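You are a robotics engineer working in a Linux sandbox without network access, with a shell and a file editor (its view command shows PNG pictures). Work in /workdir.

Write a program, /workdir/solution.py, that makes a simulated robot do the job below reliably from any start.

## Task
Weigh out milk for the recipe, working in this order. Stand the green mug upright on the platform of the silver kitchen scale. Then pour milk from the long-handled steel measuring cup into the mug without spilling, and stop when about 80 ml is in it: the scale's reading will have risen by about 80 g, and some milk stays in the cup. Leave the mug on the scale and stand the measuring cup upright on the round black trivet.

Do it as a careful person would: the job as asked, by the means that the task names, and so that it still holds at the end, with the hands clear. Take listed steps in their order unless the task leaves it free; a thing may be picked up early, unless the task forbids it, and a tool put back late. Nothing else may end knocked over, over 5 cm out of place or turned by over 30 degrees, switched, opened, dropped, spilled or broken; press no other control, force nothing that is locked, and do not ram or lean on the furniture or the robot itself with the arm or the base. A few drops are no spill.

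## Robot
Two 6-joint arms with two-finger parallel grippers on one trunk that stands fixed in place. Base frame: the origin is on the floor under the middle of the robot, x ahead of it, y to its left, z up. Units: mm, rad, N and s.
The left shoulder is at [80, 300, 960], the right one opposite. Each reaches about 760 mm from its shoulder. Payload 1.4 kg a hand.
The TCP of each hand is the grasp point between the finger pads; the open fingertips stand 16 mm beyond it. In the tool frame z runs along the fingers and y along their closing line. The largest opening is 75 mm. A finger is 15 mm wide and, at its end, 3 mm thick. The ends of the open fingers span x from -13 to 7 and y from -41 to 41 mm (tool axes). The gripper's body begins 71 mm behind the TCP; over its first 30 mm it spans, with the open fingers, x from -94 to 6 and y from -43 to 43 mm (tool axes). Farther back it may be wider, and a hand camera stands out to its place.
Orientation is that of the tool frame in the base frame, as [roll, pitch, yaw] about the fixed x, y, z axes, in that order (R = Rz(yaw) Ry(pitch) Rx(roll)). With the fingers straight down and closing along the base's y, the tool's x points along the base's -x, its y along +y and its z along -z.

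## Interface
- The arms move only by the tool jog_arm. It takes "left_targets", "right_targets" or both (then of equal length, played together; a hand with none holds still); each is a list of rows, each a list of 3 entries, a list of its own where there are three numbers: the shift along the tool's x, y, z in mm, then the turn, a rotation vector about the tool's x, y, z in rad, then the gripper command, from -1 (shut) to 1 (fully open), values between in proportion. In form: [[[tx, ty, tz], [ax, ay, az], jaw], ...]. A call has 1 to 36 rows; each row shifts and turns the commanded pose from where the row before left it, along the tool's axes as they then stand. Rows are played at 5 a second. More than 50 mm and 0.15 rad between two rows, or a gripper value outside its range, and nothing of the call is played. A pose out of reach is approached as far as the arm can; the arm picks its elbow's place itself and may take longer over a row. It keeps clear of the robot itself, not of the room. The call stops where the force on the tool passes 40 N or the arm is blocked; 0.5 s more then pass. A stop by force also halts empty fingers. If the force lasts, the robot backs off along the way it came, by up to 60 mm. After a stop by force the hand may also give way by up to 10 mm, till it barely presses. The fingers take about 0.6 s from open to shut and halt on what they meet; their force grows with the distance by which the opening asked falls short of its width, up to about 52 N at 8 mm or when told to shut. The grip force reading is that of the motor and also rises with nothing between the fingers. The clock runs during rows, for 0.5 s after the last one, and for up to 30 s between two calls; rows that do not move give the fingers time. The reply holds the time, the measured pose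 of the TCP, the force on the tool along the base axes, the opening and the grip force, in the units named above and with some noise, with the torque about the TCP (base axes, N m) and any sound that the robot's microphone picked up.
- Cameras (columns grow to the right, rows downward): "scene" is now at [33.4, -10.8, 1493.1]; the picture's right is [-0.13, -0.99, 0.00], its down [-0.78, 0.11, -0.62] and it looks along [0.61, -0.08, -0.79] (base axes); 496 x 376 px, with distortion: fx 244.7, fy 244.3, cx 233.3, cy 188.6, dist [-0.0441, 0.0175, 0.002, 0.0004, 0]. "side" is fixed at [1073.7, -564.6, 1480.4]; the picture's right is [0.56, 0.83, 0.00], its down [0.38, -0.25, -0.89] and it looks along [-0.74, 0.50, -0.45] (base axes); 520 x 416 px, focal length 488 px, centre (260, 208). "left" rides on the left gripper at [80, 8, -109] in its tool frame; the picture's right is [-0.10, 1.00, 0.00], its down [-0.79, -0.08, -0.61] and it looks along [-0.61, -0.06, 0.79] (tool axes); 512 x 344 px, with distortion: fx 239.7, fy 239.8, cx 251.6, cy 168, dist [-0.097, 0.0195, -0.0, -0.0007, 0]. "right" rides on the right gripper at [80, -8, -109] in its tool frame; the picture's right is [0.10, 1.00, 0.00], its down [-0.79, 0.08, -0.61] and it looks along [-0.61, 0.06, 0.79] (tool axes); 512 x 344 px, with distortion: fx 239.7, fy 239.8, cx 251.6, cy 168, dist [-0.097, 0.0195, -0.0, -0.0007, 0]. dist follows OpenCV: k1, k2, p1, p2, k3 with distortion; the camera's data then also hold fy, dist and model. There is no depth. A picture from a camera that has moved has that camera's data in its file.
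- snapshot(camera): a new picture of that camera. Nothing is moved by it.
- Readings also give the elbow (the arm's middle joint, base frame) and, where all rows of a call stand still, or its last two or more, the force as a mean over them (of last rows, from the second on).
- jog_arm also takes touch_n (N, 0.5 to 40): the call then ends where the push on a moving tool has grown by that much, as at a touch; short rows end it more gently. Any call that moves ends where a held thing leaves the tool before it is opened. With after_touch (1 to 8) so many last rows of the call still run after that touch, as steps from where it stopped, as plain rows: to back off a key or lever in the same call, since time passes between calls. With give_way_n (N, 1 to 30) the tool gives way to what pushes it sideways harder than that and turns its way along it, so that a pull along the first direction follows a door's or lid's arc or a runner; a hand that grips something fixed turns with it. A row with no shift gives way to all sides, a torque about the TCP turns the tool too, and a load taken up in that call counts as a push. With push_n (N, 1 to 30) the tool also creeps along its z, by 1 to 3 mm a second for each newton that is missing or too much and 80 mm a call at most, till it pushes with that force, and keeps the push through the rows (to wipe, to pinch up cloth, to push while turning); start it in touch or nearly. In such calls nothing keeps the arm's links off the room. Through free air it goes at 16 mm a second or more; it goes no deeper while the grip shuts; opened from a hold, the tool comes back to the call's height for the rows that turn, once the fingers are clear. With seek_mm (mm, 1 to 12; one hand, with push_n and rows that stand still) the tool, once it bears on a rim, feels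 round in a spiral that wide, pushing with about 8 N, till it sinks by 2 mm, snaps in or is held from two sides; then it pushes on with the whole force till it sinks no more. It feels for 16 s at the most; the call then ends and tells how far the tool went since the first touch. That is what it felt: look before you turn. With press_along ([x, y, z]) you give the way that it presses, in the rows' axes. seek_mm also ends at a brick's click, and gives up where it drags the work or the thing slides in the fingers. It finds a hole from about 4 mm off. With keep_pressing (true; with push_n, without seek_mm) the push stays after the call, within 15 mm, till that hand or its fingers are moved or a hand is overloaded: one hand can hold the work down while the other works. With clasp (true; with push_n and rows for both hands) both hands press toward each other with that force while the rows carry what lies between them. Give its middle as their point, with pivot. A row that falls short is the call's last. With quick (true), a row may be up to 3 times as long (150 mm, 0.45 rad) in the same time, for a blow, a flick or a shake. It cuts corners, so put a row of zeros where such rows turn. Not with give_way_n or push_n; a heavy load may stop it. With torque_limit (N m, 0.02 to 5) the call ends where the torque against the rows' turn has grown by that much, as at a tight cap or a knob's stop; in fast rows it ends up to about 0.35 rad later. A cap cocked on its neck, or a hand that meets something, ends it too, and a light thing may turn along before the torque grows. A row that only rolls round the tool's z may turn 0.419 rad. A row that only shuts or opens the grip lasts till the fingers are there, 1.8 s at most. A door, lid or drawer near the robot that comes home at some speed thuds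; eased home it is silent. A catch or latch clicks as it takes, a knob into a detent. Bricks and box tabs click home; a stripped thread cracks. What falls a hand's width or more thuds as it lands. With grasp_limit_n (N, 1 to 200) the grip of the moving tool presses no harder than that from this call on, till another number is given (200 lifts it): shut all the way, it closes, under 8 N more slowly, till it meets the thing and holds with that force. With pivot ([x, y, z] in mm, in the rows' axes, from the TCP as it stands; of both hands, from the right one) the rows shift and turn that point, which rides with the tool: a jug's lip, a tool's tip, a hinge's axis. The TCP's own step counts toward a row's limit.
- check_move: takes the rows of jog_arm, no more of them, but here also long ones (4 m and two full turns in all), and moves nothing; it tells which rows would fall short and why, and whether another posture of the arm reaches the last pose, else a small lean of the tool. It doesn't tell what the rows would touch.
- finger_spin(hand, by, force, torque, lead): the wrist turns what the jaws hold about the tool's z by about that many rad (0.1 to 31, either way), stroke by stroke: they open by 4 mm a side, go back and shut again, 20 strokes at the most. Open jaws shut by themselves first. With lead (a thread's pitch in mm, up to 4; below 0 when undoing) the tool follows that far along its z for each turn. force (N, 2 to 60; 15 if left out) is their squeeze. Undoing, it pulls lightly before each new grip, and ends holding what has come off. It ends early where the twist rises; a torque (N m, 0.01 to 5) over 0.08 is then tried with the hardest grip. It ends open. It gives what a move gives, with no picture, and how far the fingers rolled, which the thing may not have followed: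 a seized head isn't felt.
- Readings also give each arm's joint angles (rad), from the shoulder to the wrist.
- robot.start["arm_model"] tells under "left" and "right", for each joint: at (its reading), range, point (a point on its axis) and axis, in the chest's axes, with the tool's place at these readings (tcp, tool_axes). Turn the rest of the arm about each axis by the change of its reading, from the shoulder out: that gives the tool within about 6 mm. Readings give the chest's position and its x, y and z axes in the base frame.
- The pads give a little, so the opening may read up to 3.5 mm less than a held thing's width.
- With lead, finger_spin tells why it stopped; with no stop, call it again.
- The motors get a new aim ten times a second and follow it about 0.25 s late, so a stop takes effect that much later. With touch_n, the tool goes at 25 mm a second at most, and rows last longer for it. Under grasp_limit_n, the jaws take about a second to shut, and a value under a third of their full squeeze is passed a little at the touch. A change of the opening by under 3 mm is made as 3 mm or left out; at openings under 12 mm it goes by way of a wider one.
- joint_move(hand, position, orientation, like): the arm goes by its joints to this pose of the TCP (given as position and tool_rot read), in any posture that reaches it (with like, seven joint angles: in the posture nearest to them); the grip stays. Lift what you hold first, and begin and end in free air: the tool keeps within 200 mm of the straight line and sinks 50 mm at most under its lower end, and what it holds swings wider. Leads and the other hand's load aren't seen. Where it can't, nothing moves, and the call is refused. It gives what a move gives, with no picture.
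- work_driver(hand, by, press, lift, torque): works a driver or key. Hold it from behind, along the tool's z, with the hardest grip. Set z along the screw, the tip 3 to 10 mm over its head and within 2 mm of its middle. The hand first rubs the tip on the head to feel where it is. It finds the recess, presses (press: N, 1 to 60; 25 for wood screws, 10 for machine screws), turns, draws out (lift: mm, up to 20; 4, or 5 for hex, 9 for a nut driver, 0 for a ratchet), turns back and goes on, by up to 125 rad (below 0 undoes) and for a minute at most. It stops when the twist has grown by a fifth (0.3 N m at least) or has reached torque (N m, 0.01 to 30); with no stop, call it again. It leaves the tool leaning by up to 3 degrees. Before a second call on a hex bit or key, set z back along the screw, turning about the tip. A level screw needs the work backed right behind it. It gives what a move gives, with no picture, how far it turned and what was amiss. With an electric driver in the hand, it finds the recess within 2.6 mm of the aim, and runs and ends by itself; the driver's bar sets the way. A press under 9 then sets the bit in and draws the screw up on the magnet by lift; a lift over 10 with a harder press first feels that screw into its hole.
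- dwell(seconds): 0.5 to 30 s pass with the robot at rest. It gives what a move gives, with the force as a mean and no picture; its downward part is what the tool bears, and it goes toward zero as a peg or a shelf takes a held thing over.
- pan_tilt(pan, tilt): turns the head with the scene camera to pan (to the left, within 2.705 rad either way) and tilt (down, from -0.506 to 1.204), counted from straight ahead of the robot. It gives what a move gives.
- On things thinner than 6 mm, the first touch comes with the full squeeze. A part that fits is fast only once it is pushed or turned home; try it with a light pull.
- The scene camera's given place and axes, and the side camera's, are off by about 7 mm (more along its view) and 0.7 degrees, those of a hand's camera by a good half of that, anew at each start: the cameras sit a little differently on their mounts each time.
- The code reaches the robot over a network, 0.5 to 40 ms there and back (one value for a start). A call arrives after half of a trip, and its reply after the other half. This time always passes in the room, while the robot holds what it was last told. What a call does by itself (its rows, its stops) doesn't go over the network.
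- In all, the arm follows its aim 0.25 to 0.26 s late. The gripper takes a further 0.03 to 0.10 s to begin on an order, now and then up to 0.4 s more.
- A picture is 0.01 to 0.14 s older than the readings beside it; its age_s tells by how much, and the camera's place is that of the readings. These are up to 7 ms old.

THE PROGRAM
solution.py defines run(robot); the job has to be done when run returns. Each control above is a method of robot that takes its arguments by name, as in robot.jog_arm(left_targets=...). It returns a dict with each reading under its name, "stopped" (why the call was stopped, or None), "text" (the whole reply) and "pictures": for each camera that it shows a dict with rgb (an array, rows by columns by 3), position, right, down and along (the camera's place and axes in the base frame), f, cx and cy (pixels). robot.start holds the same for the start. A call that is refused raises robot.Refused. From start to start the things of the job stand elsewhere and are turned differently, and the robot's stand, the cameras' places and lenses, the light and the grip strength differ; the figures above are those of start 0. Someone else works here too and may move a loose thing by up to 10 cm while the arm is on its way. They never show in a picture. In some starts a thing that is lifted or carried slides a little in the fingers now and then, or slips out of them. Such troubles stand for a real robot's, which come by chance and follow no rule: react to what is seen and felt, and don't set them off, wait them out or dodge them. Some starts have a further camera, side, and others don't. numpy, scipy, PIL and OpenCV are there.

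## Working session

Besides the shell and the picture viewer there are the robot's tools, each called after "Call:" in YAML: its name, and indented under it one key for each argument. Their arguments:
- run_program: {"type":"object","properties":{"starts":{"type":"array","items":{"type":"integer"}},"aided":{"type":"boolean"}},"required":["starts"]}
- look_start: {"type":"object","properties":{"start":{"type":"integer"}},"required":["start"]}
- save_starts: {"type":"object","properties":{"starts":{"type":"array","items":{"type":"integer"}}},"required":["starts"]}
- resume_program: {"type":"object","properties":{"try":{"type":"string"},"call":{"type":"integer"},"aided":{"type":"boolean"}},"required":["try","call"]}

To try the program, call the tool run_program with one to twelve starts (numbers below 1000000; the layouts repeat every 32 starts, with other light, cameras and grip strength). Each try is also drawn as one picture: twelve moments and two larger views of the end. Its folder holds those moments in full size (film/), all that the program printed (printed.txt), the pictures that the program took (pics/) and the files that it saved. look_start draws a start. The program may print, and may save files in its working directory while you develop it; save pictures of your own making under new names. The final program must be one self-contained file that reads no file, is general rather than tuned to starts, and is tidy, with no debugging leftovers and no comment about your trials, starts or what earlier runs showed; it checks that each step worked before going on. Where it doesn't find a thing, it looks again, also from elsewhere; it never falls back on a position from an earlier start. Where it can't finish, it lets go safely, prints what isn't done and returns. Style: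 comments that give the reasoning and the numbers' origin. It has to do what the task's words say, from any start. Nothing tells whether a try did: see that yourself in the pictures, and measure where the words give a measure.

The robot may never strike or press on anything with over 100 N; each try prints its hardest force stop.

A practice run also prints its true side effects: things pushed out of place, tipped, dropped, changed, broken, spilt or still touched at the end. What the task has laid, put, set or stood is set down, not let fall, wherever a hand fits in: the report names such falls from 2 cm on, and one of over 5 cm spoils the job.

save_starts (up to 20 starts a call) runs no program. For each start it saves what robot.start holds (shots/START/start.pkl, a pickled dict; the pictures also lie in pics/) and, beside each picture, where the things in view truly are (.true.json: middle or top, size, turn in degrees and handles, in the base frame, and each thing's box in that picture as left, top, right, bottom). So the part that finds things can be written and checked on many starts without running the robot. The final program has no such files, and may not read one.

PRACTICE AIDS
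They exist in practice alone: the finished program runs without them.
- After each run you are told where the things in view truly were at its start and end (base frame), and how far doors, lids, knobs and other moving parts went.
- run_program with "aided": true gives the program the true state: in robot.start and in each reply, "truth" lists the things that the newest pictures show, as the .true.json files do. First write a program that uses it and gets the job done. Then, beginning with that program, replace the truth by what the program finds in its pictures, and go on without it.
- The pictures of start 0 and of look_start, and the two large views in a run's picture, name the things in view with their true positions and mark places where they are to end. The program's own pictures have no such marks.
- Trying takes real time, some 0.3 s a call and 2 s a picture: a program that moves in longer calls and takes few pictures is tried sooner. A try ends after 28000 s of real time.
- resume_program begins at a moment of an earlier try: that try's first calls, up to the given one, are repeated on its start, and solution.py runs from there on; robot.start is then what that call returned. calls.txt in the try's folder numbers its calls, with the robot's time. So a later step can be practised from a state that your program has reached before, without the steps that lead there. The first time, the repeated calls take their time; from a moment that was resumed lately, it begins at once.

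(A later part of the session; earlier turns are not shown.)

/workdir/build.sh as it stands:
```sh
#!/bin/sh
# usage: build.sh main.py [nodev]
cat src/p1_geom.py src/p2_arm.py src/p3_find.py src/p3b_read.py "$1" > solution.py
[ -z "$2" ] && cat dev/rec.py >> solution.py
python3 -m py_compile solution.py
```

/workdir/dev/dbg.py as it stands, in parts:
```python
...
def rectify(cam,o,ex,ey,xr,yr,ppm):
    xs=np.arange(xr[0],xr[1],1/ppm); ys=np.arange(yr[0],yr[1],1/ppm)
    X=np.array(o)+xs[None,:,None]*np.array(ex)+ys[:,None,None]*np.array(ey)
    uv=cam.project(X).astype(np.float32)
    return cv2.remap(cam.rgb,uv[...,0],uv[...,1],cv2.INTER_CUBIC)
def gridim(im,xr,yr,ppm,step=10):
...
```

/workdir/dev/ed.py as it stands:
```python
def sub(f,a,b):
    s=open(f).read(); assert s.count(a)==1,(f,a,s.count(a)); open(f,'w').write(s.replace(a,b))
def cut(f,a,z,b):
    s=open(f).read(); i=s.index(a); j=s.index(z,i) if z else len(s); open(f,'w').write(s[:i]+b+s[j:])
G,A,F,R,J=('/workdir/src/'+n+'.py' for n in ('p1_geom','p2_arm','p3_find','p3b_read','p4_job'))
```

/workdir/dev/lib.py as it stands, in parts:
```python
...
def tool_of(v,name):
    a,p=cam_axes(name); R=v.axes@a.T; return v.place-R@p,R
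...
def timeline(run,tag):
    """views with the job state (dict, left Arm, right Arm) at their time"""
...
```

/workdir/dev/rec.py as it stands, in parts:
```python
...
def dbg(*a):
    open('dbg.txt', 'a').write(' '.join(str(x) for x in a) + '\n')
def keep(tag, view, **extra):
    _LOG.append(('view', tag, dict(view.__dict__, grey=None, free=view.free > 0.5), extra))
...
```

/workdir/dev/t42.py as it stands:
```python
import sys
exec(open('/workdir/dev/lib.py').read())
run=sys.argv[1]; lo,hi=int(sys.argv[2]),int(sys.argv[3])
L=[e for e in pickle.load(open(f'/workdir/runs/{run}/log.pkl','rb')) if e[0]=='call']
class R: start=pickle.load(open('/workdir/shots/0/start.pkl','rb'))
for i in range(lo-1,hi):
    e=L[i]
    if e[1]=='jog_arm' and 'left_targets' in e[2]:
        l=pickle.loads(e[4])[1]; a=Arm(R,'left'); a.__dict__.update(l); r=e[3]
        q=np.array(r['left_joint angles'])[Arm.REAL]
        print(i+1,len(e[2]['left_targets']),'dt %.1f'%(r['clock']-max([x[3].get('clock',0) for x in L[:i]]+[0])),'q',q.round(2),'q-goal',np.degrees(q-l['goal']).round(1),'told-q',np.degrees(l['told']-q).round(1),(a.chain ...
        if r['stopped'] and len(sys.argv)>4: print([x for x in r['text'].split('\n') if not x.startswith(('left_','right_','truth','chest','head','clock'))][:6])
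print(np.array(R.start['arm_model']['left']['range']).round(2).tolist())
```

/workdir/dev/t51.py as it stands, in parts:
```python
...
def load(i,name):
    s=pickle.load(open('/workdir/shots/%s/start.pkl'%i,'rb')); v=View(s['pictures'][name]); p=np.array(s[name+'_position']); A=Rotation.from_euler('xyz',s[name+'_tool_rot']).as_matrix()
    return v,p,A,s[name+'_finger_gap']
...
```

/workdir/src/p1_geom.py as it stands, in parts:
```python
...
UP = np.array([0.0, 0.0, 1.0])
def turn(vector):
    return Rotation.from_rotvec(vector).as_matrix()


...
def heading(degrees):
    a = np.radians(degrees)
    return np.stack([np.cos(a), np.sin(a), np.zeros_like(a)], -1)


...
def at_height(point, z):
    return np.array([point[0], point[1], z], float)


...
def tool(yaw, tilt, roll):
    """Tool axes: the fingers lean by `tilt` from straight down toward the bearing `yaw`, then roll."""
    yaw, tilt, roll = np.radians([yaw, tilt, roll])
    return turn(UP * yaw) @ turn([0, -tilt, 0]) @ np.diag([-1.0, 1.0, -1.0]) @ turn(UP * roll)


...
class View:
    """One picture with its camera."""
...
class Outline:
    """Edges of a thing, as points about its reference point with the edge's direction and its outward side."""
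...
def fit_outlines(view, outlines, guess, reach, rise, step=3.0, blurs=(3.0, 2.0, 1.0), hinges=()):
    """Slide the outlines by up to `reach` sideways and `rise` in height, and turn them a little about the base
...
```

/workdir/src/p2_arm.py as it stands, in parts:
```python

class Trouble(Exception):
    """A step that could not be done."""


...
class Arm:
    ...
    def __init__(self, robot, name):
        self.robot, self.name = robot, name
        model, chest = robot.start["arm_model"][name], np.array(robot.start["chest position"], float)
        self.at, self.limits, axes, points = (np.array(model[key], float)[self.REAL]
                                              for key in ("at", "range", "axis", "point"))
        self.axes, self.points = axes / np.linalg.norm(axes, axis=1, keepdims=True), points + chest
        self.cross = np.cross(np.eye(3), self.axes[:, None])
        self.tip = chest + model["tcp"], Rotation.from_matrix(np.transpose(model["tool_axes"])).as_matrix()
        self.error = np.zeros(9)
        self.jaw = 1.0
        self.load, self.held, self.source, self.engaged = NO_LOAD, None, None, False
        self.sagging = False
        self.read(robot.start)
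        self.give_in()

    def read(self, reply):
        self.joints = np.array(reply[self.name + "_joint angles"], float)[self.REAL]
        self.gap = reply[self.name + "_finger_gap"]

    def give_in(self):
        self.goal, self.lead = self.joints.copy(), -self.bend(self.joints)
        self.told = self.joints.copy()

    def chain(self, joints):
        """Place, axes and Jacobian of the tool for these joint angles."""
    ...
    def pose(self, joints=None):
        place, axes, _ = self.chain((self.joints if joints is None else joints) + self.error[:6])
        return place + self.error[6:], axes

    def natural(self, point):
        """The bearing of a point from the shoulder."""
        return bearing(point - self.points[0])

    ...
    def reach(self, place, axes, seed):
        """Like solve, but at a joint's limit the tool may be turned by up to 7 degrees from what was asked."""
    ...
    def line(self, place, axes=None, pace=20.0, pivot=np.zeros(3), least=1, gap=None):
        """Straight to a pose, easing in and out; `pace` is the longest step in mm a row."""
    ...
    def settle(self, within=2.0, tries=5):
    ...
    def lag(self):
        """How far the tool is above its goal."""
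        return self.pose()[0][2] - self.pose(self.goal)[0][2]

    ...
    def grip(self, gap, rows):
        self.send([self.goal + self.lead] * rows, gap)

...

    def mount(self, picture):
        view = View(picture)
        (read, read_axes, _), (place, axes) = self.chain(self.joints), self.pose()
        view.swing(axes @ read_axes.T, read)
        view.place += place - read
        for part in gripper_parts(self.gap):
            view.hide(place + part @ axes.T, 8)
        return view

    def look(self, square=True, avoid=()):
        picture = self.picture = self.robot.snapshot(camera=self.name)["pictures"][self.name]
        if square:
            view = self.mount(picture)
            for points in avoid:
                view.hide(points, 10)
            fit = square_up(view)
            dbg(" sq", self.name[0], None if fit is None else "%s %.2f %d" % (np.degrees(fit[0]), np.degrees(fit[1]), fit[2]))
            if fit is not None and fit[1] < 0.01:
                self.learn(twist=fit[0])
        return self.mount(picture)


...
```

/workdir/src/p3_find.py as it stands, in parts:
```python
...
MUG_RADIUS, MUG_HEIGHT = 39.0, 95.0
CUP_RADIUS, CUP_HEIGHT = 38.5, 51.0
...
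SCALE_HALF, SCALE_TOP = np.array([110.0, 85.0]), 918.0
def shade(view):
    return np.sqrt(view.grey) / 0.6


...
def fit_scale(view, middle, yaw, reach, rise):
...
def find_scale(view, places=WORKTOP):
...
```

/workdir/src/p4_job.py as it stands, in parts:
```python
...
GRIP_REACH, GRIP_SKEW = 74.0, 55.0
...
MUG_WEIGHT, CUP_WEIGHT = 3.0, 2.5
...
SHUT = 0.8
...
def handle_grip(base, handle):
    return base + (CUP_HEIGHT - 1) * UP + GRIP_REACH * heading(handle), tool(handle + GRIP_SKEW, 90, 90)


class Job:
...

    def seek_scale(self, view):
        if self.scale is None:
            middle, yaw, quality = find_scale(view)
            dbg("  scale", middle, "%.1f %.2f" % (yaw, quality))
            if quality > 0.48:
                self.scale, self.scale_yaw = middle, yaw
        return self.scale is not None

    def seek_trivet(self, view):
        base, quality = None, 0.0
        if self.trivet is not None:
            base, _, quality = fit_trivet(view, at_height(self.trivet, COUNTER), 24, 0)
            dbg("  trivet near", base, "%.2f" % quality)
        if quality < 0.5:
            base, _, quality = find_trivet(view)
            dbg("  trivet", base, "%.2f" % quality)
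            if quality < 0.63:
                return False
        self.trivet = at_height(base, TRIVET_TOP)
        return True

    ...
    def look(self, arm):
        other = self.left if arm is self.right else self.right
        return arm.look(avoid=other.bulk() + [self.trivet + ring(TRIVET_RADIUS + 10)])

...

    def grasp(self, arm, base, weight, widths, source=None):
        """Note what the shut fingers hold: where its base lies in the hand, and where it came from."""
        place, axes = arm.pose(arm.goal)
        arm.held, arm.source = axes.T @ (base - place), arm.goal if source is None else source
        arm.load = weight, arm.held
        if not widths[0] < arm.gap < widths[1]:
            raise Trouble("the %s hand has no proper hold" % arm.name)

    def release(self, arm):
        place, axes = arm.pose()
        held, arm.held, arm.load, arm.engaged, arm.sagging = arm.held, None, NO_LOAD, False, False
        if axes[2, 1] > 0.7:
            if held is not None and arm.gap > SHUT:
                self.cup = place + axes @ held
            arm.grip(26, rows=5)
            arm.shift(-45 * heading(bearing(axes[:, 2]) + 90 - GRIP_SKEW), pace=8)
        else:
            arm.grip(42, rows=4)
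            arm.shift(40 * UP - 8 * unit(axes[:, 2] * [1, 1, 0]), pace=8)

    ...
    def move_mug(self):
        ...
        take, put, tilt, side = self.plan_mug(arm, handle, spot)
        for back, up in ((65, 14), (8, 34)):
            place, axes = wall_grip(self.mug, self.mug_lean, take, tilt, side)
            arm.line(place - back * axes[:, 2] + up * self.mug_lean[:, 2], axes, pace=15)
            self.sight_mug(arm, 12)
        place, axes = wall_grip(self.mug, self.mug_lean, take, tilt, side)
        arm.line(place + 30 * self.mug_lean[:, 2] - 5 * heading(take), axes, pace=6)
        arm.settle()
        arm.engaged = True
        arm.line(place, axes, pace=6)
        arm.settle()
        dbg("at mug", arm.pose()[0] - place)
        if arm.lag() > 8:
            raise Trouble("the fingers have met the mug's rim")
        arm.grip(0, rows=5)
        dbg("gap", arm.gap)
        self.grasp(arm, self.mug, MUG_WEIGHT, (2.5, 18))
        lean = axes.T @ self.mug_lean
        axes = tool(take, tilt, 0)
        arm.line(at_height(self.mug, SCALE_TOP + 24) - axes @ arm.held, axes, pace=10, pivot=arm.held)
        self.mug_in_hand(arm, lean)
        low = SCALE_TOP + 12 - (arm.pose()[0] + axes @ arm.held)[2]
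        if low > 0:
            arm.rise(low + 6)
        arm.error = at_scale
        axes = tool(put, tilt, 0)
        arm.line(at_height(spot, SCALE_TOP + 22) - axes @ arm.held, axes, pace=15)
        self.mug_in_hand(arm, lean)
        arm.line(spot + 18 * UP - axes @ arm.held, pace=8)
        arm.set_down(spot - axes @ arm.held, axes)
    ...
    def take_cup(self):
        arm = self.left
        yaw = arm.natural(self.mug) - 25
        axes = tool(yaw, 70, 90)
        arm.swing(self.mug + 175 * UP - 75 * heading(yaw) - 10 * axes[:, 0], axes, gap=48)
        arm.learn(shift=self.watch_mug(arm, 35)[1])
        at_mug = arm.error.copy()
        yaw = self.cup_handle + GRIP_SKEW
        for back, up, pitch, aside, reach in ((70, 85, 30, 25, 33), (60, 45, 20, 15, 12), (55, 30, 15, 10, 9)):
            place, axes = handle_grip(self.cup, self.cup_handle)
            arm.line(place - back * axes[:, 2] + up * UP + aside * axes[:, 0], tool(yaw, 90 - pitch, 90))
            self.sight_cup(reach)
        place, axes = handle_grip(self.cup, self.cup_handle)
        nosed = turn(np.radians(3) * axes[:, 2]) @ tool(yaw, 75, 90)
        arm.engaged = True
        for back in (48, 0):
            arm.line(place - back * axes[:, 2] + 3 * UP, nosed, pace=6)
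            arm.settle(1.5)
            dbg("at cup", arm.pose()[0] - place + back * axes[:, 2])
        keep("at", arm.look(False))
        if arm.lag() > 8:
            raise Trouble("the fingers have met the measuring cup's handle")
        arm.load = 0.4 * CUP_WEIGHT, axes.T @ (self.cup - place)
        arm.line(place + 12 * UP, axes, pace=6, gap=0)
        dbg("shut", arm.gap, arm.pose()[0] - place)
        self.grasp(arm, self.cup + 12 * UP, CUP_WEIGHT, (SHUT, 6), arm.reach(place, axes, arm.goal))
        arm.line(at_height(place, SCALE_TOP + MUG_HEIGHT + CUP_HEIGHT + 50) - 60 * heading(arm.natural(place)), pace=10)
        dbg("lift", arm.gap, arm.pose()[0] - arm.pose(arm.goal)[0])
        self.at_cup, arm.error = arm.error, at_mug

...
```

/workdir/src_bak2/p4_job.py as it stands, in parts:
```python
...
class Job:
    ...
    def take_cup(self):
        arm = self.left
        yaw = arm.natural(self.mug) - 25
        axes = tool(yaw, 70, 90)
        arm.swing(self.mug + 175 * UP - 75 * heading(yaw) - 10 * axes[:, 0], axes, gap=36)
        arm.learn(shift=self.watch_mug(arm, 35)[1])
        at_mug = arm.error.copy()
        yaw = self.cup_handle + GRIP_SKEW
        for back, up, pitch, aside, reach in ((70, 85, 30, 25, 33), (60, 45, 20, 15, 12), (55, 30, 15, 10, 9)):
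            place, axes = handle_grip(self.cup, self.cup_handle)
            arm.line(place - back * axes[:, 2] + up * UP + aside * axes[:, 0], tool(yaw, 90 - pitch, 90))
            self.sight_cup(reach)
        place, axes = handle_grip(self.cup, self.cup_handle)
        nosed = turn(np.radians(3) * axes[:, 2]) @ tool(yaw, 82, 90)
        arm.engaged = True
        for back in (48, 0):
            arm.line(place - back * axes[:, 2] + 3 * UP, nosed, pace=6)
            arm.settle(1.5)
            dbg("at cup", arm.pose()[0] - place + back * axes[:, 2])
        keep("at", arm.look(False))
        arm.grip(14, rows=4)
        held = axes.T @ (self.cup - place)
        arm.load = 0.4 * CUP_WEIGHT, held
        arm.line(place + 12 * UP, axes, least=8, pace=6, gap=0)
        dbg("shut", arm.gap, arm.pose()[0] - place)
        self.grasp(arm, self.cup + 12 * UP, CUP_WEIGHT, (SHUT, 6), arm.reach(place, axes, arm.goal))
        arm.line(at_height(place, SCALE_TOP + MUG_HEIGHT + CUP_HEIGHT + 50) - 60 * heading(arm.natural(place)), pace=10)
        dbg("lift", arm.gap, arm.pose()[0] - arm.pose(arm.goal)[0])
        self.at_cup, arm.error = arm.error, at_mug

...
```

```bash
cd /workdir; cat > dev/t52.py <<'EOF'
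exec(open('/workdir/dev/t51.py').read().split("if __name__")[0])
keys,R=pickle.load(open('/tmp/mount.pkl','rb')); ok=R[:,3]>0.72; m=R[ok,:3].mean(0); ims=[]
for s in (-1,1):
    acc=[];acc2=[]
    for k,r in zip([k for k,o in zip(keys,ok) if o],R[ok]):
        v,p,A,g=load(*k); v.place=v.place+A@(r[:3]-m); v.rgb=np.uint8(np.clip(v.rgb/np.percentile(v.grey,80)*200,0,255))
        acc.append(rectify(v,p+A@[7,s*g/2,0],A@[0,s,0],A@[0,0,-1],(-10,35),(-25,60),8))
        acc2.append(rectify(v,p+A@[0,s*g/2,0],A@[-1,0,0],A@[0,0,-1],(-15,50),(-25,60),8))
    ims.append(np.hstack([gridim(np.uint8(np.mean(acc,0)),(-10,35),(-25,60),8,5),gridim(np.uint8(np.mean(acc2,0)),(-15,50),(-25,60),8,5)]))
cv2.imwrite('/workdir/dev/a.png',np.hstack(ims))
EOF
python3 dev/t52.py
```

```text
(no output)
```

View /workdir/dev/a.png

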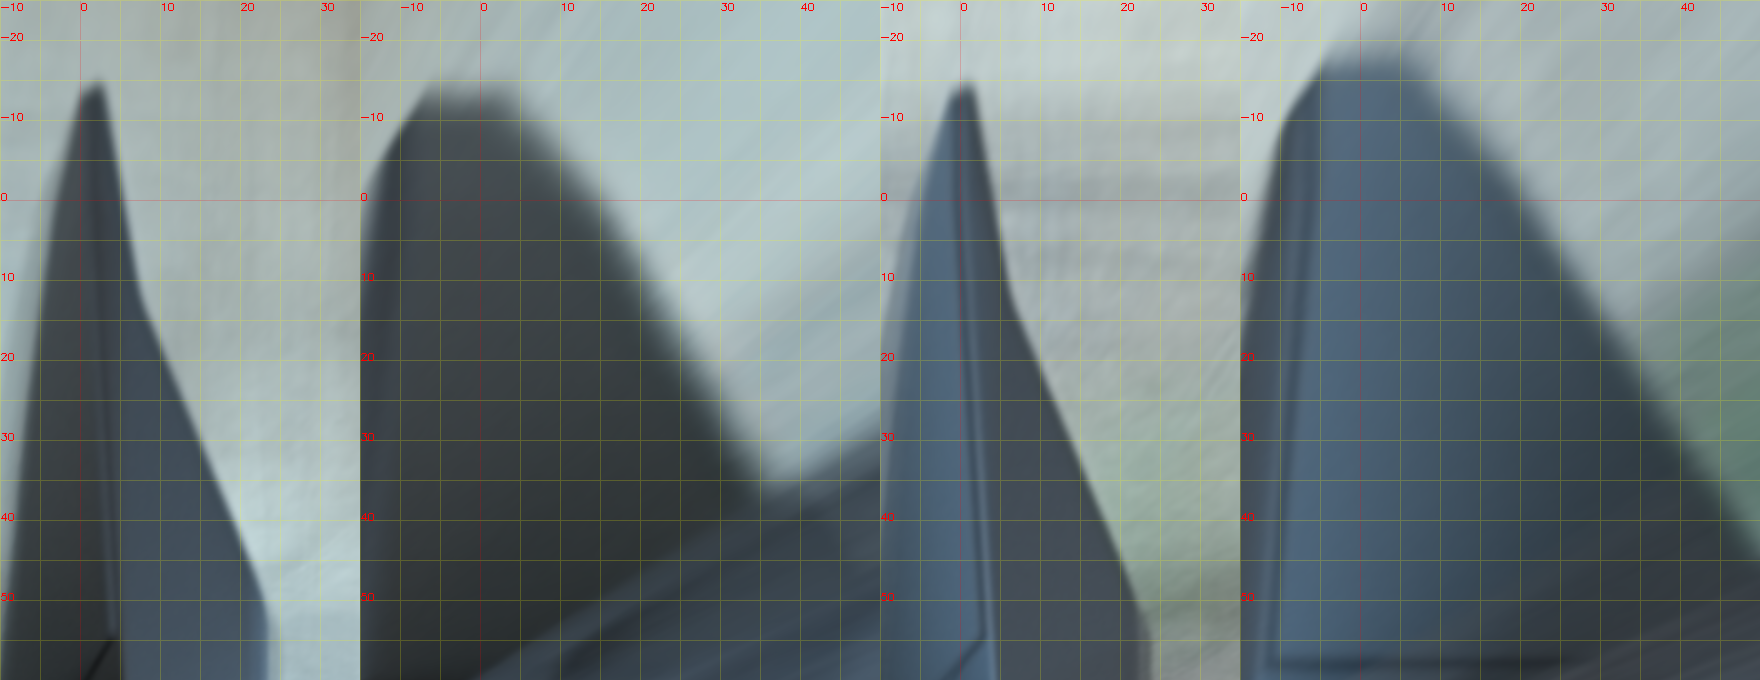

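```bash
cd /workdir; python3 - <<'EOF'
exec(open('/workdir/dev/ed.py').read())
sub(G,'''class Trouble(Exception):''','''FINGER_EDGES = ((np.array([[7, 0, 14.5], [7, 2.5, 14.5]]), [0, 0, 1], 4),
                (np.array([[7, 2.5, 14.5], [7, 7, -12], [7, 22, -50]]), [0, 1, 0], 12),
                (np.array([[-5.5, 0, 15.5], [-17.5, 0, 0], [-35, 0, -28]]), [0, -1, 0], 8))


def fit_fingers(view, place, axes, gap):
    """Where the TCP is by the dark outline of the two fingers."""
    edges = []
    for (corners, outward, count), side in itertools.product(FINGER_EDGES, (-1, 1)):
        for a, b in zip(corners, corners[1:]):
            edges += [np.array([point + [0, gap / 2, 0], outward, b - a]) * [1, side, 1] @ axes.T
                      for point in np.linspace(a, b, count + 2)[1:-1]]
    outline = Outline(-1.5 * shade(view), *np.swapaxes(edges, 0, 1))
    return fit_outlines(view, [outline], place, 13.5, 13.5, step=1.5, blurs=(2.0, 1.2, 0.8))


class Trouble(Exception):''') if 'class Trouble' in open(G).read() else None
s=open(G).read()
if 'fit_fingers' not in s:
    open(G,'a').write('''

FINGER_EDGES = ((np.array([[7, 0, 14.5], [7, 2.5, 14.5]]), [0, 0, 1], 4),
                (np.array([[7, 2.5, 14.5], [7, 7, -12], [7, 22, -50]]), [0, 1, 0], 12),
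                (np.array([[-5.5, 0, 15.5], [-17.5, 0, 0], [-35, 0, -28]]), [0, -1, 0], 8))


def fit_fingers(view, place, axes, gap):
    """Where the TCP is by the dark outline of the two fingers."""
    edges = []
    for (corners, outward, count), side in itertools.product(FINGER_EDGES, (-1, 1)):
        for a, b in zip(corners, corners[1:]):
            edges += [np.array([point + [0, gap / 2, 0], outward, b - a]) * [1, side, 1] @ axes.T
                      for point in np.linspace(a, b, count + 2)[1:-1]]
    outline = Outline(-1.5 * shade(view), *np.swapaxes(edges, 0, 1))
    return fit_outlines(view, [outline], place, 13.5, 13.5, step=1.5, blurs=(2.0, 1.2, 0.8))
''')
EOF
cat > dev/t53.py <<'EOF'
exec(open('/workdir/dev/lib.py').read())
import sys,os
R=[]
for i in range(32):
  for name in ('left','right'):
    s=pickle.load(open('/workdir/shots/%s/start.pkl'%i,'rb')); v=View(s['pictures'][name]); p=np.array(s[name+'_position']); A=Rotation.from_euler('xyz',s[name+'_tool_rot']).as_matrix()
    f,_,q=fit_fingers(v,p,A,s[name+'_finger_gap']); R.append(np.r_[A.T@(p-f),q])
R=np.array(R); ok=R[:,3]>0.7; print(ok.sum(),R[ok].mean(0),R[ok].std(0),np.abs(R[ok]).max(0),np.sort(R[:,3])[::4])
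print('along view',(R[ok,:3]@[-.61,0,.79]).std(),'down',(R[ok,:3]@[-.79,0,-.61]).std())
for n in (10,21,19,6):
    run='027_start%d'%n; print(run,'L',R[2*n].round(1),R[2*n,3].round(2),'R',R[2*n+1].round(1),R[2*n+1,3].round(2))
    for tag,arm in (('cup','L'),('mug','R')):
        o=[]
        for v in timeline(run,tag)[:3]:
            a=getattr(v,arm); p,A=tool_of(v,a.name); v.free[:]=1
            f,_,q=fit_fingers(v,p,A,a.gap); o.append('%s %.2f g%.1f'%((A.T@(p-f)).round(1),q,a.gap))
        print('  ',tag,*o)
EOF
python3 dev/t53.py
```

```text
59 [-0.11  0.49  0.37  0.9 ] [3.3  2.58 4.1  0.08] [10.29  7.2   9.04  0.99] [0.62 0.69 0.74 0.77 0.82 0.85 0.9  0.93 0.94 0.94 0.95 0.95 0.96 0.96 0.97 0.99]
along view 4.565319084219781 down 2.596581749389742
027_start10 L [ 2.2 -3.3  4.4  1. ] 0.99 R [-3.6  3.1  0.3  1. ] 0.96
   cup [-0.5 -3.9  9.2] 0.72 g47.9 [ 2.  -4.1  3.4] 0.73 g47.9 [ 3.1 -4.3  1.2] 0.66 g47.9
   mug [-3.2  3.2  1.5] 0.96 g49.0 [-3.2  3.3  2. ] 0.96 g49.0 [-3.7  3.1  4.3] 0.93 g49.0
027_start21 L [-4.2  6.1 -4.7  0.8] 0.83 R [-1.5 -0.1 -7.8  1. ] 0.95
   cup [-3.2  6.2 -4.9] 0.71 g48.0 [-8.5  7.   3.9] 0.60 g48.0 [-5.7  7.  -1.4] 0.55 g48.0
   mug [-2.6 -0.1 -5.7] 0.95 g49.0 [-2.2 -0.  -6.8] 0.98 g49.0 [-2.9 -0.1 -4.8] 0.98 g49.0
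027_start19 L [ 1.3 -2.2 -2.2  1. ] 0.98 R [ 1.  -0.5 -1.9  1. ] 0.95
   cup [ 1.6 -2.2 -3. ] 0.72 g48.0 [ 1.8 -2.1 -3.3] 0.70 g48.0 [ 1.9 -2.3 -3.3] 0.65 g48.0
   mug [ 1.4 -0.7 -2.4] 0.89 g49.4 [ 0.7 -0.5  0.1] 0.99 g49.4 [ 0.8 -0.5  0. ] 0.99 g49.4
027_start6 L [-2.3 -2.3 -0.1  1. ] 0.99 R [3.7 2.7 0.9 0.9] 0.93
   cup [-2.  -2.1 -2.9] 0.74 g48.0 [-2.3 -2.  -2.4] 0.71 g48.0 [-3.  -2.2 -0.4] 0.65 g48.0
   mug [2.6 2.1 3. ] 0.90 g49.0 [2.6 2.3 3.6] 0.96 g49.0 [2.7 2.2 3.5] 0.98 g49.0
```

```bash
cd /workdir; cat > /tmp/e2.py <<'EOF'
exec(open('/workdir/dev/ed.py').read())
sub(A,'''        self.read(robot.start)
        self.give_in()
''','''        self.read(robot.start)
        self.give_in()
        self.seat, self.seat_quality = np.zeros(3), 0.6
        if name in robot.start.get("pictures", {}):
            self.seat_camera(robot.start["pictures"][name])
''')
sub(A,'''    def mount(self, picture):''','''    def seat_camera(self, picture):
        if self.gap > 30 and self.seat_quality < 0.9:
            place, axes, _ = self.chain(self.joints)
            found, _, quality = fit_fingers(View(picture), place, axes, self.gap)
            dbg("seat", self.name[0], axes.T @ (place - found), "%.2f" % quality)
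            if quality > self.seat_quality:
                self.seat, self.seat_quality = axes.T @ (place - found), quality

    def mount(self, picture):''')
sub(A,'view.place += place - read\n','view.place += place - read + axes @ self.seat\n')
sub(A,'''        if square:
            view = self.mount(picture)''','''        self.seat_camera(picture)
        if square:
            view = self.mount(picture)''')
cut(J,'    def seek_scale(self','    def seek_trivet','''    def seek_scale(self, view):
        fits = [find_scale(view)]
        if self.scale is not None:
            fits.append(fit_scale(view, self.scale, self.scale_yaw, 21, 0))
        middle, yaw, quality = max(fits, key=quality_of)
        dbg("  scale", middle, "%.1f" % yaw, ["%.2f" % f[2] for f in fits])
        if quality > 0.48:
            self.scale, self.scale_yaw = middle, yaw
        return quality > 0.48

''')
sub(J,'''        arm = self.left
        yaw = arm.natural(self.mug) - 25''','''        arm = self.left
        arm.look(False)
        yaw = arm.natural(self.mug) - 25''')
sub(J,'75 * heading(yaw) - 10 * axes[:, 0], axes, gap=48)','75 * heading(yaw) - 10 * axes[:, 0], axes, gap=36)')
cut(J,'        nosed = turn','        arm.line(at_height(place, SCALE_TOP + MUG_HEIGHT','''        arm.engaged = True
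        for back, up, pitch, roll, gap in ((48, 5, 12, 6, 36), (0, 5, 12, 6, 36), (0, 4, 7, 3, 24)):
            nosed = turn(np.radians(roll) * axes[:, 2]) @ tool(yaw, 90 - pitch, 90)
            arm.line(place - back * axes[:, 2] + up * UP, nosed, pace=6, gap=gap)
            arm.settle(1.5)
            dbg("at cup", arm.pose()[0] - place + back * axes[:, 2] - up * UP)
            if arm.lag() > 6:
                raise Trouble("the fingers have met something at the measuring cup")
        keep("at", arm.look(False))
        arm.grip(0, rows=5)
        dbg("shut", arm.gap, arm.pose()[0] - place)
        self.grasp(arm, place, axes, self.cup, CUP_WEIGHT, (SHUT, 6))
        arm.line(place + 25 * UP, axes, pace=5)
''')
cut(J,'    def grasp(self','    def release','''    def grasp(self, arm, place, axes, base, weight, widths):
        """Note what the shut fingers hold: where its base lies in the hand, and where it came from."""
        arm.held, arm.source = axes.T @ (base - place), arm.reach(place, axes, arm.goal)
        arm.load = weight, arm.held
        if not widths[0] < arm.gap < widths[1]:
            raise Trouble("the %s hand has no proper hold" % arm.name)

''')
sub(J,'self.grasp(arm, self.mug, MUG_WEIGHT, (2.5, 18))','self.grasp(arm, place, axes, self.mug, MUG_WEIGHT, (2.5, 18))')
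sub(J,'''    return base + (CUP_HEIGHT - 1) * UP + GRIP_REACH * heading(handle), tool(handle + GRIP_SKEW, 90, 90)''','''    place = base + (CUP_HEIGHT - 1) * UP + GRIP_REACH * heading(handle) + 3 * heading(handle + GRIP_SKEW)
    return place, tool(handle + GRIP_SKEW, 90, 90)''')
EOF
python3 /tmp/e2.py; ./build.sh src/p4_job.py; grep -n "def take_cup" -A32 src/p4_job.py | tail -22; python3 dev/t42.py 027_start21 48 66 | cut -c1-170 | head -8
```

```text
328-            arm.line(place - back * axes[:, 2] + up * UP + aside * axes[:, 0], tool(yaw, 90 - pitch, 90))
329-            self.sight_cup(reach)
330-        place, axes = handle_grip(self.cup, self.cup_handle)
331-        arm.engaged = True
332-        for back, up, pitch, roll, gap in ((48, 5, 12, 6, 36), (0, 5, 12, 6, 36), (0, 4, 7, 3, 24)):
333-            nosed = turn(np.radians(roll) * axes[:, 2]) @ tool(yaw, 90 - pitch, 90)
334-            arm.line(place - back * axes[:, 2] + up * UP, nosed, pace=6, gap=gap)
335-            arm.settle(1.5)
336-            dbg("at cup", arm.pose()[0] - place + back * axes[:, 2] - up * UP)
337-            if arm.lag() > 6:
338-                raise Trouble("the fingers have met something at the measuring cup")
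339-        keep("at", arm.look(False))
340-        arm.grip(0, rows=5)
341-        dbg("shut", arm.gap, arm.pose()[0] - place)
342-        self.grasp(arm, place, axes, self.cup, CUP_WEIGHT, (SHUT, 6))
343-        arm.line(place + 25 * UP, axes, pace=5)
344-        arm.line(at_height(place, SCALE_TOP + MUG_HEIGHT + CUP_HEIGHT + 50) - 60 * heading(arm.natural(place)), pace=10)
345-        dbg("lift", arm.gap, arm.pose()[0] - arm.pose(arm.goal)[0])
346-        self.at_cup, arm.error = arm.error, at_mug
347-
348-    def tip(self, angle, high, pace=6.0):
349-        arm = self.left
48 9 dt 2.5 q [ 0.42  0.62  1.89 -0.68  1.4  -1.68] q-goal [-0.1 -0.3  0.6 -0.  -0.4  0.4] told-q [ 0.3  0.9 -0.1 -0.5  0.6 -0.7] [-2.  1. -1.] [-0.5, 0.2, 1.2] 48.0 
49 1 dt 0.8 q [ 0.42  0.62  1.89 -0.69  1.41 -1.69] q-goal [-0.  -0.2  0.6 -0.3 -0.2 -0. ] told-q [ 0.2  0.9 -0.8 -0.2  0.6 -0.5] [-2.  0. -1.] [-4.1, 2.8, 1.8] 48.0 
50 1 dt 0.7 q [ 0.42  0.62  1.89 -0.69  1.41 -1.69] q-goal [-0.  -0.2  0.4 -0.3 -0.1 -0.1] told-q [ 0.2  1.1 -1.   0.4  0.6 -0.4] [-1.  0.  0.] [-5.1, 2.9, 3.1] 48.0 
51 13 dt 3.2 q [ 0.44  0.76  1.62 -0.57  1.43 -1.68] q-goal [-0.1 -0.8  0.3 -0.6 -0.2  0.1] told-q [ 0.3  1.3 -0.7  0.9  0.4  0.2] [-0.  1.  8.] [-4.7, 3.8, 0.7] 48.0 
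52 1 dt 0.7 q [ 0.44  0.76  1.61 -0.57  1.43 -1.68] q-goal [-0.  -0.4 -0.3 -0.6 -0.   0.1] told-q [ 0.2  1.4 -0.3  1.2  0.4 -0.2] [ 1. -1.  9.] [-1.6, 2.8, 2.9] 48.0 
53 1 dt 0.7 q [ 0.44  0.76  1.61 -0.57  1.43 -1.68] q-goal [-0.  -0.4 -0.2 -0.6 -0.   0.1] told-q [ 0.2  1.6  0.5  1.6  0.4 -0.3] [ 1. -1.  8.] [0.4, 0.8, 4.6] 47.8 
54 1 dt 0.8 q [ 0.44  0.77  1.61 -0.57  1.43 -1.68] q-goal [-0.  -0.2 -0.2 -0.6 -0.   0.1] told-q [ 0.2  1.7  0.6  2.   0.4 -0.3] [ 1. -1.  7.] [-0.9, 1.2, 4.4] 47.8 
55 1 dt 0.7 q [ 0.44  0.77  1.62 -0.58  1.43 -1.68] q-goal [-0.  -0.2 -0.1 -0.8 -0.   0.1] told-q [ 0.2  1.8  0.6  2.5  0.4 -0.3] [ 1. -1.  7.] [0.1, 1.1, 3.6] 47.8 
```

Call:
run_program:
  starts: [10,21,29,31,0,1,2,5,20,42]
  aided: true

```text
start 10: the program ran to its end; ended at 274 s after 173 calls; force stops 0; side effects: none; picture: runs/028_start10/film.png
truly, at the start (base frame, mm): mug middle [550.0, -336.0, 947.0], turned 9.0 degrees; kitchen scale pan top [638.0, -100.0, 918.0], turned -90.0 degrees; measuring cup middle [709.0, 23.0, 926.0], turned -90.0 degrees; trivet top [470.0, 192.0, 918.0], turned -46.0 degrees; trivet middle [470.0, 192.0, 909.0], turned -46.0 degrees; kitchen scale tare button middle [534.0, -155.0, 919.0], slid to -0.0 (shut 0.0, open 2.0); top right drawer unit drawer middle [609.0, -250.0, 781.0], slid to 0.0 (shut 0.0, open 475.0); kitchen scale middle [620.0, -100.0, 909.0], turned -90.0 degrees; second right drawer unit drawer middle [609.0, -250.0, 637.0], slid to 0.0 (shut 0.0, open 475.0); right base cupboard door middle [409.0, 151.0, 511.0], turned to 0.0 degrees (shut 0.0, open 108.0)
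truly, at the end (base frame, mm): mug middle [647.0, -110.0, 965.0], turned 3.0 degrees; kitchen scale pan top [638.0, -100.0, 918.0], turned -90.0 degrees; measuring cup middle [509.0, 157.0, 944.0], turned -52.0 degrees; trivet top [470.0, 192.0, 918.0], turned -46.0 degrees; trivet middle [470.0, 192.0, 909.0], turned -46.0 degrees; kitchen scale tare button middle [534.0, -155.0, 919.0], slid to -0.0 (shut 0.0, open 2.0)
truly, parts that move: kitchen scale tare button slides from 0 (shut) to 2 (open) mm: -0 at the start, -0 to -0 on the way, -0 at the end; top right drawer unit drawer slides from 0 (shut) to 475 (open) mm: 0 at the start, 0 to 0 on the way, 0 at the end; second right drawer unit drawer slides from 0 (shut) to 475 (open) mm: 0 at the start, 0 to 0 on the way, 0 at the end; right base cupboard door turns from 0 (shut) to 108 (open) degrees: 0 at the start, 0 to 0 on the way, 0 at the end
The scale's reading rose by 81 g; 80 g were asked.

start 21: the program ran to its end; ended at 362 s after 201 calls; force stops 0; side effects: none; picture: runs/028_start21/film.png
truly, at the start (base frame, mm): mug middle [504.0, -340.0, 947.0], turned 100.0 degrees; kitchen scale pan top [588.0, -50.0, 918.0], turned -90.0 degrees; measuring cup middle [659.0, 73.0, 926.0], turned -90.0 degrees; trivet top [468.0, 218.0, 918.0], turned 90.0 degrees; trivet middle [468.0, 218.0, 909.0], turned 90.0 degrees; crumb tub middle [722.0, 375.0, 926.0], turned -73.0 degrees; kitchen scale tare button middle [484.0, -105.0, 919.0], slid to -0.0 (shut 0.0, open 2.0)
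truly, at the end (base frame, mm): mug middle [577.0, -48.0, 965.0], turned 131.0 degrees; kitchen scale pan top [588.0, -50.0, 918.0], turned -90.0 degrees; measuring cup middle [491.0, 190.0, 944.0], turned -63.0 degrees; trivet top [468.0, 218.0, 918.0], turned 90.0 degrees; trivet middle [468.0, 218.0, 909.0], turned 90.0 degrees; kitchen scale tare button middle [484.0, -105.0, 919.0], slid to -0.0 (shut 0.0, open 2.0)
truly, parts that move: kitchen scale tare button slides from 0 (shut) to 2 (open) mm: -0 at the start, -0 to -0 on the way, -0 at the end; top right drawer unit drawer slides from 0 (shut) to 475 (open) mm: 0 at the start, 0 to 0 on the way, 0 at the end; second right drawer unit drawer slides from 0 (shut) to 475 (open) mm: 0 at the start, 0 to 0 on the way, 0 at the end
Starting over: the right arm was stopped: stopped in row 7 (right hand): the held thing left the tool; the commanded pose is now the measured one.
Starting over: the right arm was stopped: stopped in row 14 (right hand): the held thing left the tool; the commanded pose is now the measured one.
Starting over: the mug is not where it was.
The scale's reading rose by 81 g; 80 g were asked.

start 29: the program ran to its end; ended at 264 s after 153 calls; force stops 0; side effects: none; picture: runs/028_start29/film.png
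truly, at the start (base frame, mm): mug middle [537.0, -343.0, 947.0], turned -126.0 degrees; kitchen scale pan top [588.0, -50.0, 918.0], turned -90.0 degrees; measuring cup middle [659.0, 73.0, 926.0], turned -90.0 degrees; trivet top [428.0, 254.0, 918.0], turned -165.0 degrees; trivet middle [428.0, 254.0, 909.0], turned -165.0 degrees; crumb tub middle [722.0, 375.0, 926.0], turned -73.0 degrees
truly, at the end (base frame, mm): mug middle [582.0, -77.0, 965.0], turned -88.0 degrees; kitchen scale pan top [588.0, -50.0, 918.0], turned -90.0 degrees; measuring cup middle [466.0, 221.0, 944.0], turned -50.0 degrees; trivet top [428.0, 254.0, 918.0], turned -165.0 degrees; trivet middle [428.0, 254.0, 909.0], turned -165.0 degrees; kitchen scale tare button middle [484.0, -105.0, 919.0], slid to -0.0 (shut 0.0, open 2.0)
truly, parts that move: kitchen scale tare button slides from 0 (shut) to 2 (open) mm: -0 at the start, -0 to -0 on the way, -0 at the end; top right drawer unit drawer slides from 0 (shut) to 475 (open) mm: 0 at the start, 0 to 0 on the way, 0 at the end; second right drawer unit drawer slides from 0 (shut) to 475 (open) mm: 0 at the start, 0 to 0 on the way, 0 at the end
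The scale's reading rose by 79 g; 80 g were asked.

start 31: the program ran to its end; ended at 253 s after 140 calls; force stops 0; side effects: none; picture: runs/028_start31/film.png
truly, at the start (base frame, mm): mug middle [528.0, -280.0, 947.0], turned 10.0 degrees; kitchen scale pan top [588.0, -50.0, 918.0], turned -90.0 degrees; measuring cup middle [659.0, 73.0, 926.0], turned -90.0 degrees; trivet top [461.0, 202.0, 918.0], turned 8.0 degrees; trivet middle [461.0, 202.0, 909.0], turned 8.0 degrees; crumb tub middle [722.0, 375.0, 926.0], turned -73.0 degrees
truly, at the end (base frame, mm): mug middle [599.0, -63.0, 965.0], turned 2.0 degrees; kitchen scale pan top [588.0, -50.0, 918.0], turned -90.0 degrees; measuring cup middle [476.0, 154.0, 944.0], turned -68.0 degrees; trivet top [461.0, 202.0, 918.0], turned 8.0 degrees; trivet middle [461.0, 202.0, 909.0], turned 8.0 degrees; kitchen scale tare button middle [484.0, -105.0, 919.0], slid to -0.0 (shut 0.0, open 2.0)
truly, parts that move: kitchen scale tare button slides from 0 (shut) to 2 (open) mm: -0 at the start, -0 to -0 on the way, -0 at the end; top right drawer unit drawer slides from 0 (shut) to 475 (open) mm: 0 at the start, 0 to 0 on the way, 0 at the end; second right drawer unit drawer slides from 0 (shut) to 475 (open) mm: 0 at the start, 0 to 0 on the way, 0 at the end
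The scale's reading rose by 81 g; 80 g were asked.

start 0: the program ran to its end; ended at 256 s after 143 calls; force stops 0; side effects: none; picture: runs/028_start0/film.png
truly, at the start (base frame, mm): mug middle [422.0, -239.0, 947.0], turned -71.0 degrees; kitchen scale pan top [588.0, -50.0, 918.0], turned -90.0 degrees; measuring cup middle [659.0, 73.0, 926.0], turned -90.0 degrees; trivet top [430.0, 196.0, 918.0], turned 146.0 degrees; trivet middle [430.0, 196.0, 909.0], turned 146.0 degrees; crumb tub middle [722.0, 375.0, 926.0], turned -73.0 degrees; kitchen scale tare button middle [484.0, -105.0, 919.0], slid to -0.0 (shut 0.0, open 2.0)
truly, at the end (base frame, mm): mug middle [590.0, -72.0, 965.0], turned -55.0 degrees; kitchen scale pan top [588.0, -50.0, 918.0], turned -90.0 degrees; measuring cup middle [452.0, 158.0, 944.0], turned -64.0 degrees; trivet top [430.0, 196.0, 918.0], turned 146.0 degrees; trivet middle [430.0, 196.0, 909.0], turned 146.0 degrees; kitchen scale tare button middle [484.0, -105.0, 919.0], slid to -0.0 (shut 0.0, open 2.0)
truly, parts that move: kitchen scale tare button slides from 0 (shut) to 2 (open) mm: -0 at the start, -0 to -0 on the way, -0 at the end; top right drawer unit drawer slides from 0 (shut) to 475 (open) mm: 0 at the start, 0 to 0 on the way, 0 at the end; second right drawer unit drawer slides from 0 (shut) to 475 (open) mm: 0 at the start, 0 to 0 on the way, 0 at the end
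The scale's reading rose by 80 g; 80 g were asked.

start 1: the program ran to its end; ended at 185 s after 92 calls; force stops 0; side effects: mug tipped; picture: runs/028_start1/film.png
truly, at the start (base frame, mm): mug middle [483.0, -186.0, 947.0], turned 17.0 degrees; kitchen scale pan top [588.0, 0.0, 918.0], turned -90.0 degrees; measuring cup middle [659.0, 123.0, 926.0], turned -90.0 degrees; trivet top [449.0, 315.0, 918.0], turned -35.0 degrees; trivet middle [449.0, 315.0, 909.0], turned -35.0 degrees; top right drawer unit drawer middle [559.0, -150.0, 781.0], slid to 0.0 (shut 0.0, open 475.0); kitchen scale tare button middle [484.0, -55.0, 919.0], slid to -0.0 (shut 0.0, open 2.0); second right drawer unit drawer middle [559.0, -150.0, 637.0], slid to 0.0 (shut 0.0, open 475.0); right base cupboard door middle [359.0, 251.0, 511.0], turned to 0.0 degrees (shut 0.0, open 108.0); crumb tub middle [722.0, 425.0, 926.0], turned -73.0 degrees
truly, at the end (base frame, mm): mug middle [552.0, -175.0, 931.0], turned 6.0 degrees; kitchen scale pan top [588.0, 0.0, 918.0], turned -90.0 degrees; measuring cup middle [659.0, 123.0, 926.0], turned -90.0 degrees; trivet top [449.0, 315.0, 918.0], turned -35.0 degrees; trivet middle [449.0, 315.0, 909.0], turned -35.0 degrees
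truly, parts that move: top right drawer unit drawer slides from 0 (shut) to 475 (open) mm: 0 at the start, 0 to 0 on the way, 0 at the end; kitchen scale tare button slides from 0 (shut) to 2 (open) mm: -0 at the start, -0 to -0 on the way, -0 at the end; second right drawer unit drawer slides from 0 (shut) to 475 (open) mm: 0 at the start, 0 to 0 on the way, 0 at the end; right base cupboard door turns from 0 (shut) to 108 (open) degrees: 0 at the start, 0 to 0 on the way, 0 at the end
Starting over: the right arm was stopped: stopped in row 13 (right hand): the held thing left the tool; the commanded pose is now the measured one.
Starting over: the mug is not where it was.
Starting over: the mug is not where it was.
Starting over: the mug is not where it was.
Starting over: the mug is not where it was.
Starting over: the mug is not where it was.
Starting over: the mug is not where it was.
Starting over: the mug is not where it was.
Not done: stand the mug on the scale.
Not done: pour the milk.
Not done: stand the measuring cup on the trivet.

start 2: the program ran to its end; ended at 268 s after 151 calls; force stops 0; side effects: none; picture: runs/028_start2/film.png
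truly, at the start (base frame, mm): mug middle [535.0, -306.0, 947.0], turned -148.0 degrees; kitchen scale pan top [588.0, -100.0, 918.0], turned -90.0 degrees; measuring cup middle [659.0, 23.0, 926.0], turned -90.0 degrees; trivet top [426.0, 190.0, 918.0], turned 103.0 degrees; trivet middle [426.0, 190.0, 909.0], turned 103.0 degrees; kitchen scale tare button middle [484.0, -155.0, 919.0], slid to -0.0 (shut 0.0, open 2.0); crumb tub middle [722.0, 325.0, 926.0], turned -73.0 degrees
truly, at the end (base frame, mm): mug middle [576.0, -117.0, 965.0], turned -134.0 degrees; kitchen scale pan top [588.0, -100.0, 918.0], turned -90.0 degrees; measuring cup middle [452.0, 150.0, 944.0], turned -56.0 degrees; trivet top [426.0, 190.0, 918.0], turned 103.0 degrees; trivet middle [426.0, 190.0, 909.0], turned 103.0 degrees; kitchen scale tare button middle [484.0, -155.0, 919.0], slid to -0.0 (shut 0.0, open 2.0)
truly, parts that move: kitchen scale tare button slides from 0 (shut) to 2 (open) mm: -0 at the start, -0 to -0 on the way, -0 at the end; top right drawer unit drawer slides from 0 (shut) to 475 (open) mm: 0 at the start, 0 to 0 on the way, 0 at the end; second right drawer unit drawer slides from 0 (shut) to 475 (open) mm: 0 at the start, 0 to 0 on the way, 0 at the end
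Starting over: the mug is not where it was.
The scale's reading rose by 81 g; 80 g were asked.

start 5: the program ran to its end; ended at 244 s after 135 calls; force stops 0; side effects: none; picture: runs/028_start5/film.png
truly, at the start (base frame, mm): mug middle [481.0, -274.0, 947.0], turned 118.0 degrees; kitchen scale pan top [588.0, -100.0, 918.0], turned -90.0 degrees; measuring cup middle [659.0, 23.0, 926.0], turned -90.0 degrees; trivet top [423.0, 159.0, 918.0], turned -39.0 degrees; trivet middle [423.0, 159.0, 909.0], turned -39.0 degrees; kitchen scale tare button middle [484.0, -155.0, 919.0], slid to -0.0 (shut 0.0, open 2.0); crumb tub middle [722.0, 325.0, 926.0], turned -73.0 degrees
truly, at the end (base frame, mm): mug middle [567.0, -100.0, 965.0], turned 136.0 degrees; kitchen scale pan top [588.0, -100.0, 918.0], turned -90.0 degrees; measuring cup middle [441.0, 109.0, 944.0], turned -48.0 degrees; trivet top [423.0, 159.0, 918.0], turned -39.0 degrees; trivet middle [423.0, 159.0, 909.0], turned -39.0 degrees; kitchen scale tare button middle [484.0, -155.0, 919.0], slid to -0.0 (shut 0.0, open 2.0)
truly, parts that move: kitchen scale tare button slides from 0 (shut) to 2 (open) mm: -0 at the start, -0 to -0 on the way, -0 at the end; top right drawer unit drawer slides from 0 (shut) to 475 (open) mm: 0 at the start, 0 to 0 on the way, 0 at the end; second right drawer unit drawer slides from 0 (shut) to 475 (open) mm: 0 at the start, 0 to 0 on the way, 0 at the end
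The scale's reading rose by 79 g; 80 g were asked.

start 20: the program ran to its end; ended at 273 s after 154 calls; force stops 0; side effects: none; picture: runs/028_start20/film.png
truly, at the start (base frame, mm): mug middle [535.0, -193.0, 947.0], turned 177.0 degrees; kitchen scale pan top [588.0, -50.0, 918.0], turned -90.0 degrees; measuring cup middle [659.0, 73.0, 926.0], turned -90.0 degrees; trivet top [473.0, 152.0, 918.0], turned 175.0 degrees; trivet middle [473.0, 152.0, 909.0], turned 175.0 degrees; crumb tub middle [722.0, 375.0, 926.0], turned -73.0 degrees; kitchen scale tare button middle [484.0, -105.0, 919.0], slid to -0.0 (shut 0.0, open 2.0)
truly, at the end (base frame, mm): mug middle [569.0, -56.0, 965.0], turned 178.0 degrees; kitchen scale pan top [588.0, -50.0, 918.0], turned -90.0 degrees; measuring cup middle [472.0, 110.0, 944.0], turned -85.0 degrees; trivet top [473.0, 152.0, 918.0], turned 175.0 degrees; trivet middle [473.0, 152.0, 909.0], turned 175.0 degrees; kitchen scale tare button middle [484.0, -105.0, 919.0], slid to -0.0 (shut 0.0, open 2.0)
truly, parts that move: kitchen scale tare button slides from 0 (shut) to 2 (open) mm: -0 at the start, -0 to -0 on the way, -0 at the end; top right drawer unit drawer slides from 0 (shut) to 475 (open) mm: 0 at the start, 0 to 0 on the way, 0 at the end; second right drawer unit drawer slides from 0 (shut) to 475 (open) mm: 0 at the start, 0 to 0 on the way, 0 at the end
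Starting over: the mug is not where it was.
The scale's reading rose by 81 g; 80 g were asked.

start 42: the program ran to its end; ended at 333 s after 213 calls; force stops 0; side effects: none; picture: runs/028_start42/film.png
truly, at the start (base frame, mm): mug middle [550.0, -336.0, 947.0], turned 9.0 degrees; kitchen scale pan top [638.0, -100.0, 918.0], turned -90.0 degrees; measuring cup middle [709.0, 23.0, 926.0], turned -90.0 degrees; trivet top [470.0, 192.0, 918.0], turned -46.0 degrees; trivet middle [470.0, 192.0, 909.0], turned -46.0 degrees; kitchen scale tare button middle [534.0, -155.0, 919.0], slid to -0.0 (shut 0.0, open 2.0); top right drawer unit drawer middle [609.0, -250.0, 781.0], slid to 0.0 (shut 0.0, open 475.0); kitchen scale middle [620.0, -100.0, 909.0], turned -90.0 degrees; second right drawer unit drawer middle [609.0, -250.0, 637.0], slid to 0.0 (shut 0.0, open 475.0); right base cupboard door middle [409.0, 151.0, 511.0], turned to 0.0 degrees (shut 0.0, open 108.0)
truly, at the end (base frame, mm): mug middle [647.0, -113.0, 965.0], turned 3.0 degrees; kitchen scale pan top [638.0, -100.0, 918.0], turned -90.0 degrees; measuring cup middle [497.0, 155.0, 944.0], turned -43.0 degrees; trivet top [470.0, 192.0, 918.0], turned -46.0 degrees; trivet middle [470.0, 192.0, 909.0], turned -46.0 degrees; kitchen scale tare button middle [534.0, -155.0, 919.0], slid to -0.0 (shut 0.0, open 2.0)
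truly, parts that move: kitchen scale tare button slides from 0 (shut) to 2 (open) mm: -0 at the start, -0 to -0 on the way, -0 at the end; top right drawer unit drawer slides from 0 (shut) to 475 (open) mm: 0 at the start, 0 to 0 on the way, 0 at the end; second right drawer unit drawer slides from 0 (shut) to 475 (open) mm: 0 at the start, 0 to 0 on the way, 0 at the end; right base cupboard door turns from 0 (shut) to 108 (open) degrees: 0 at the start, 0 to 0 on the way, 0 at the end
The scale's reading rose by 81 g; 80 g were asked.
```

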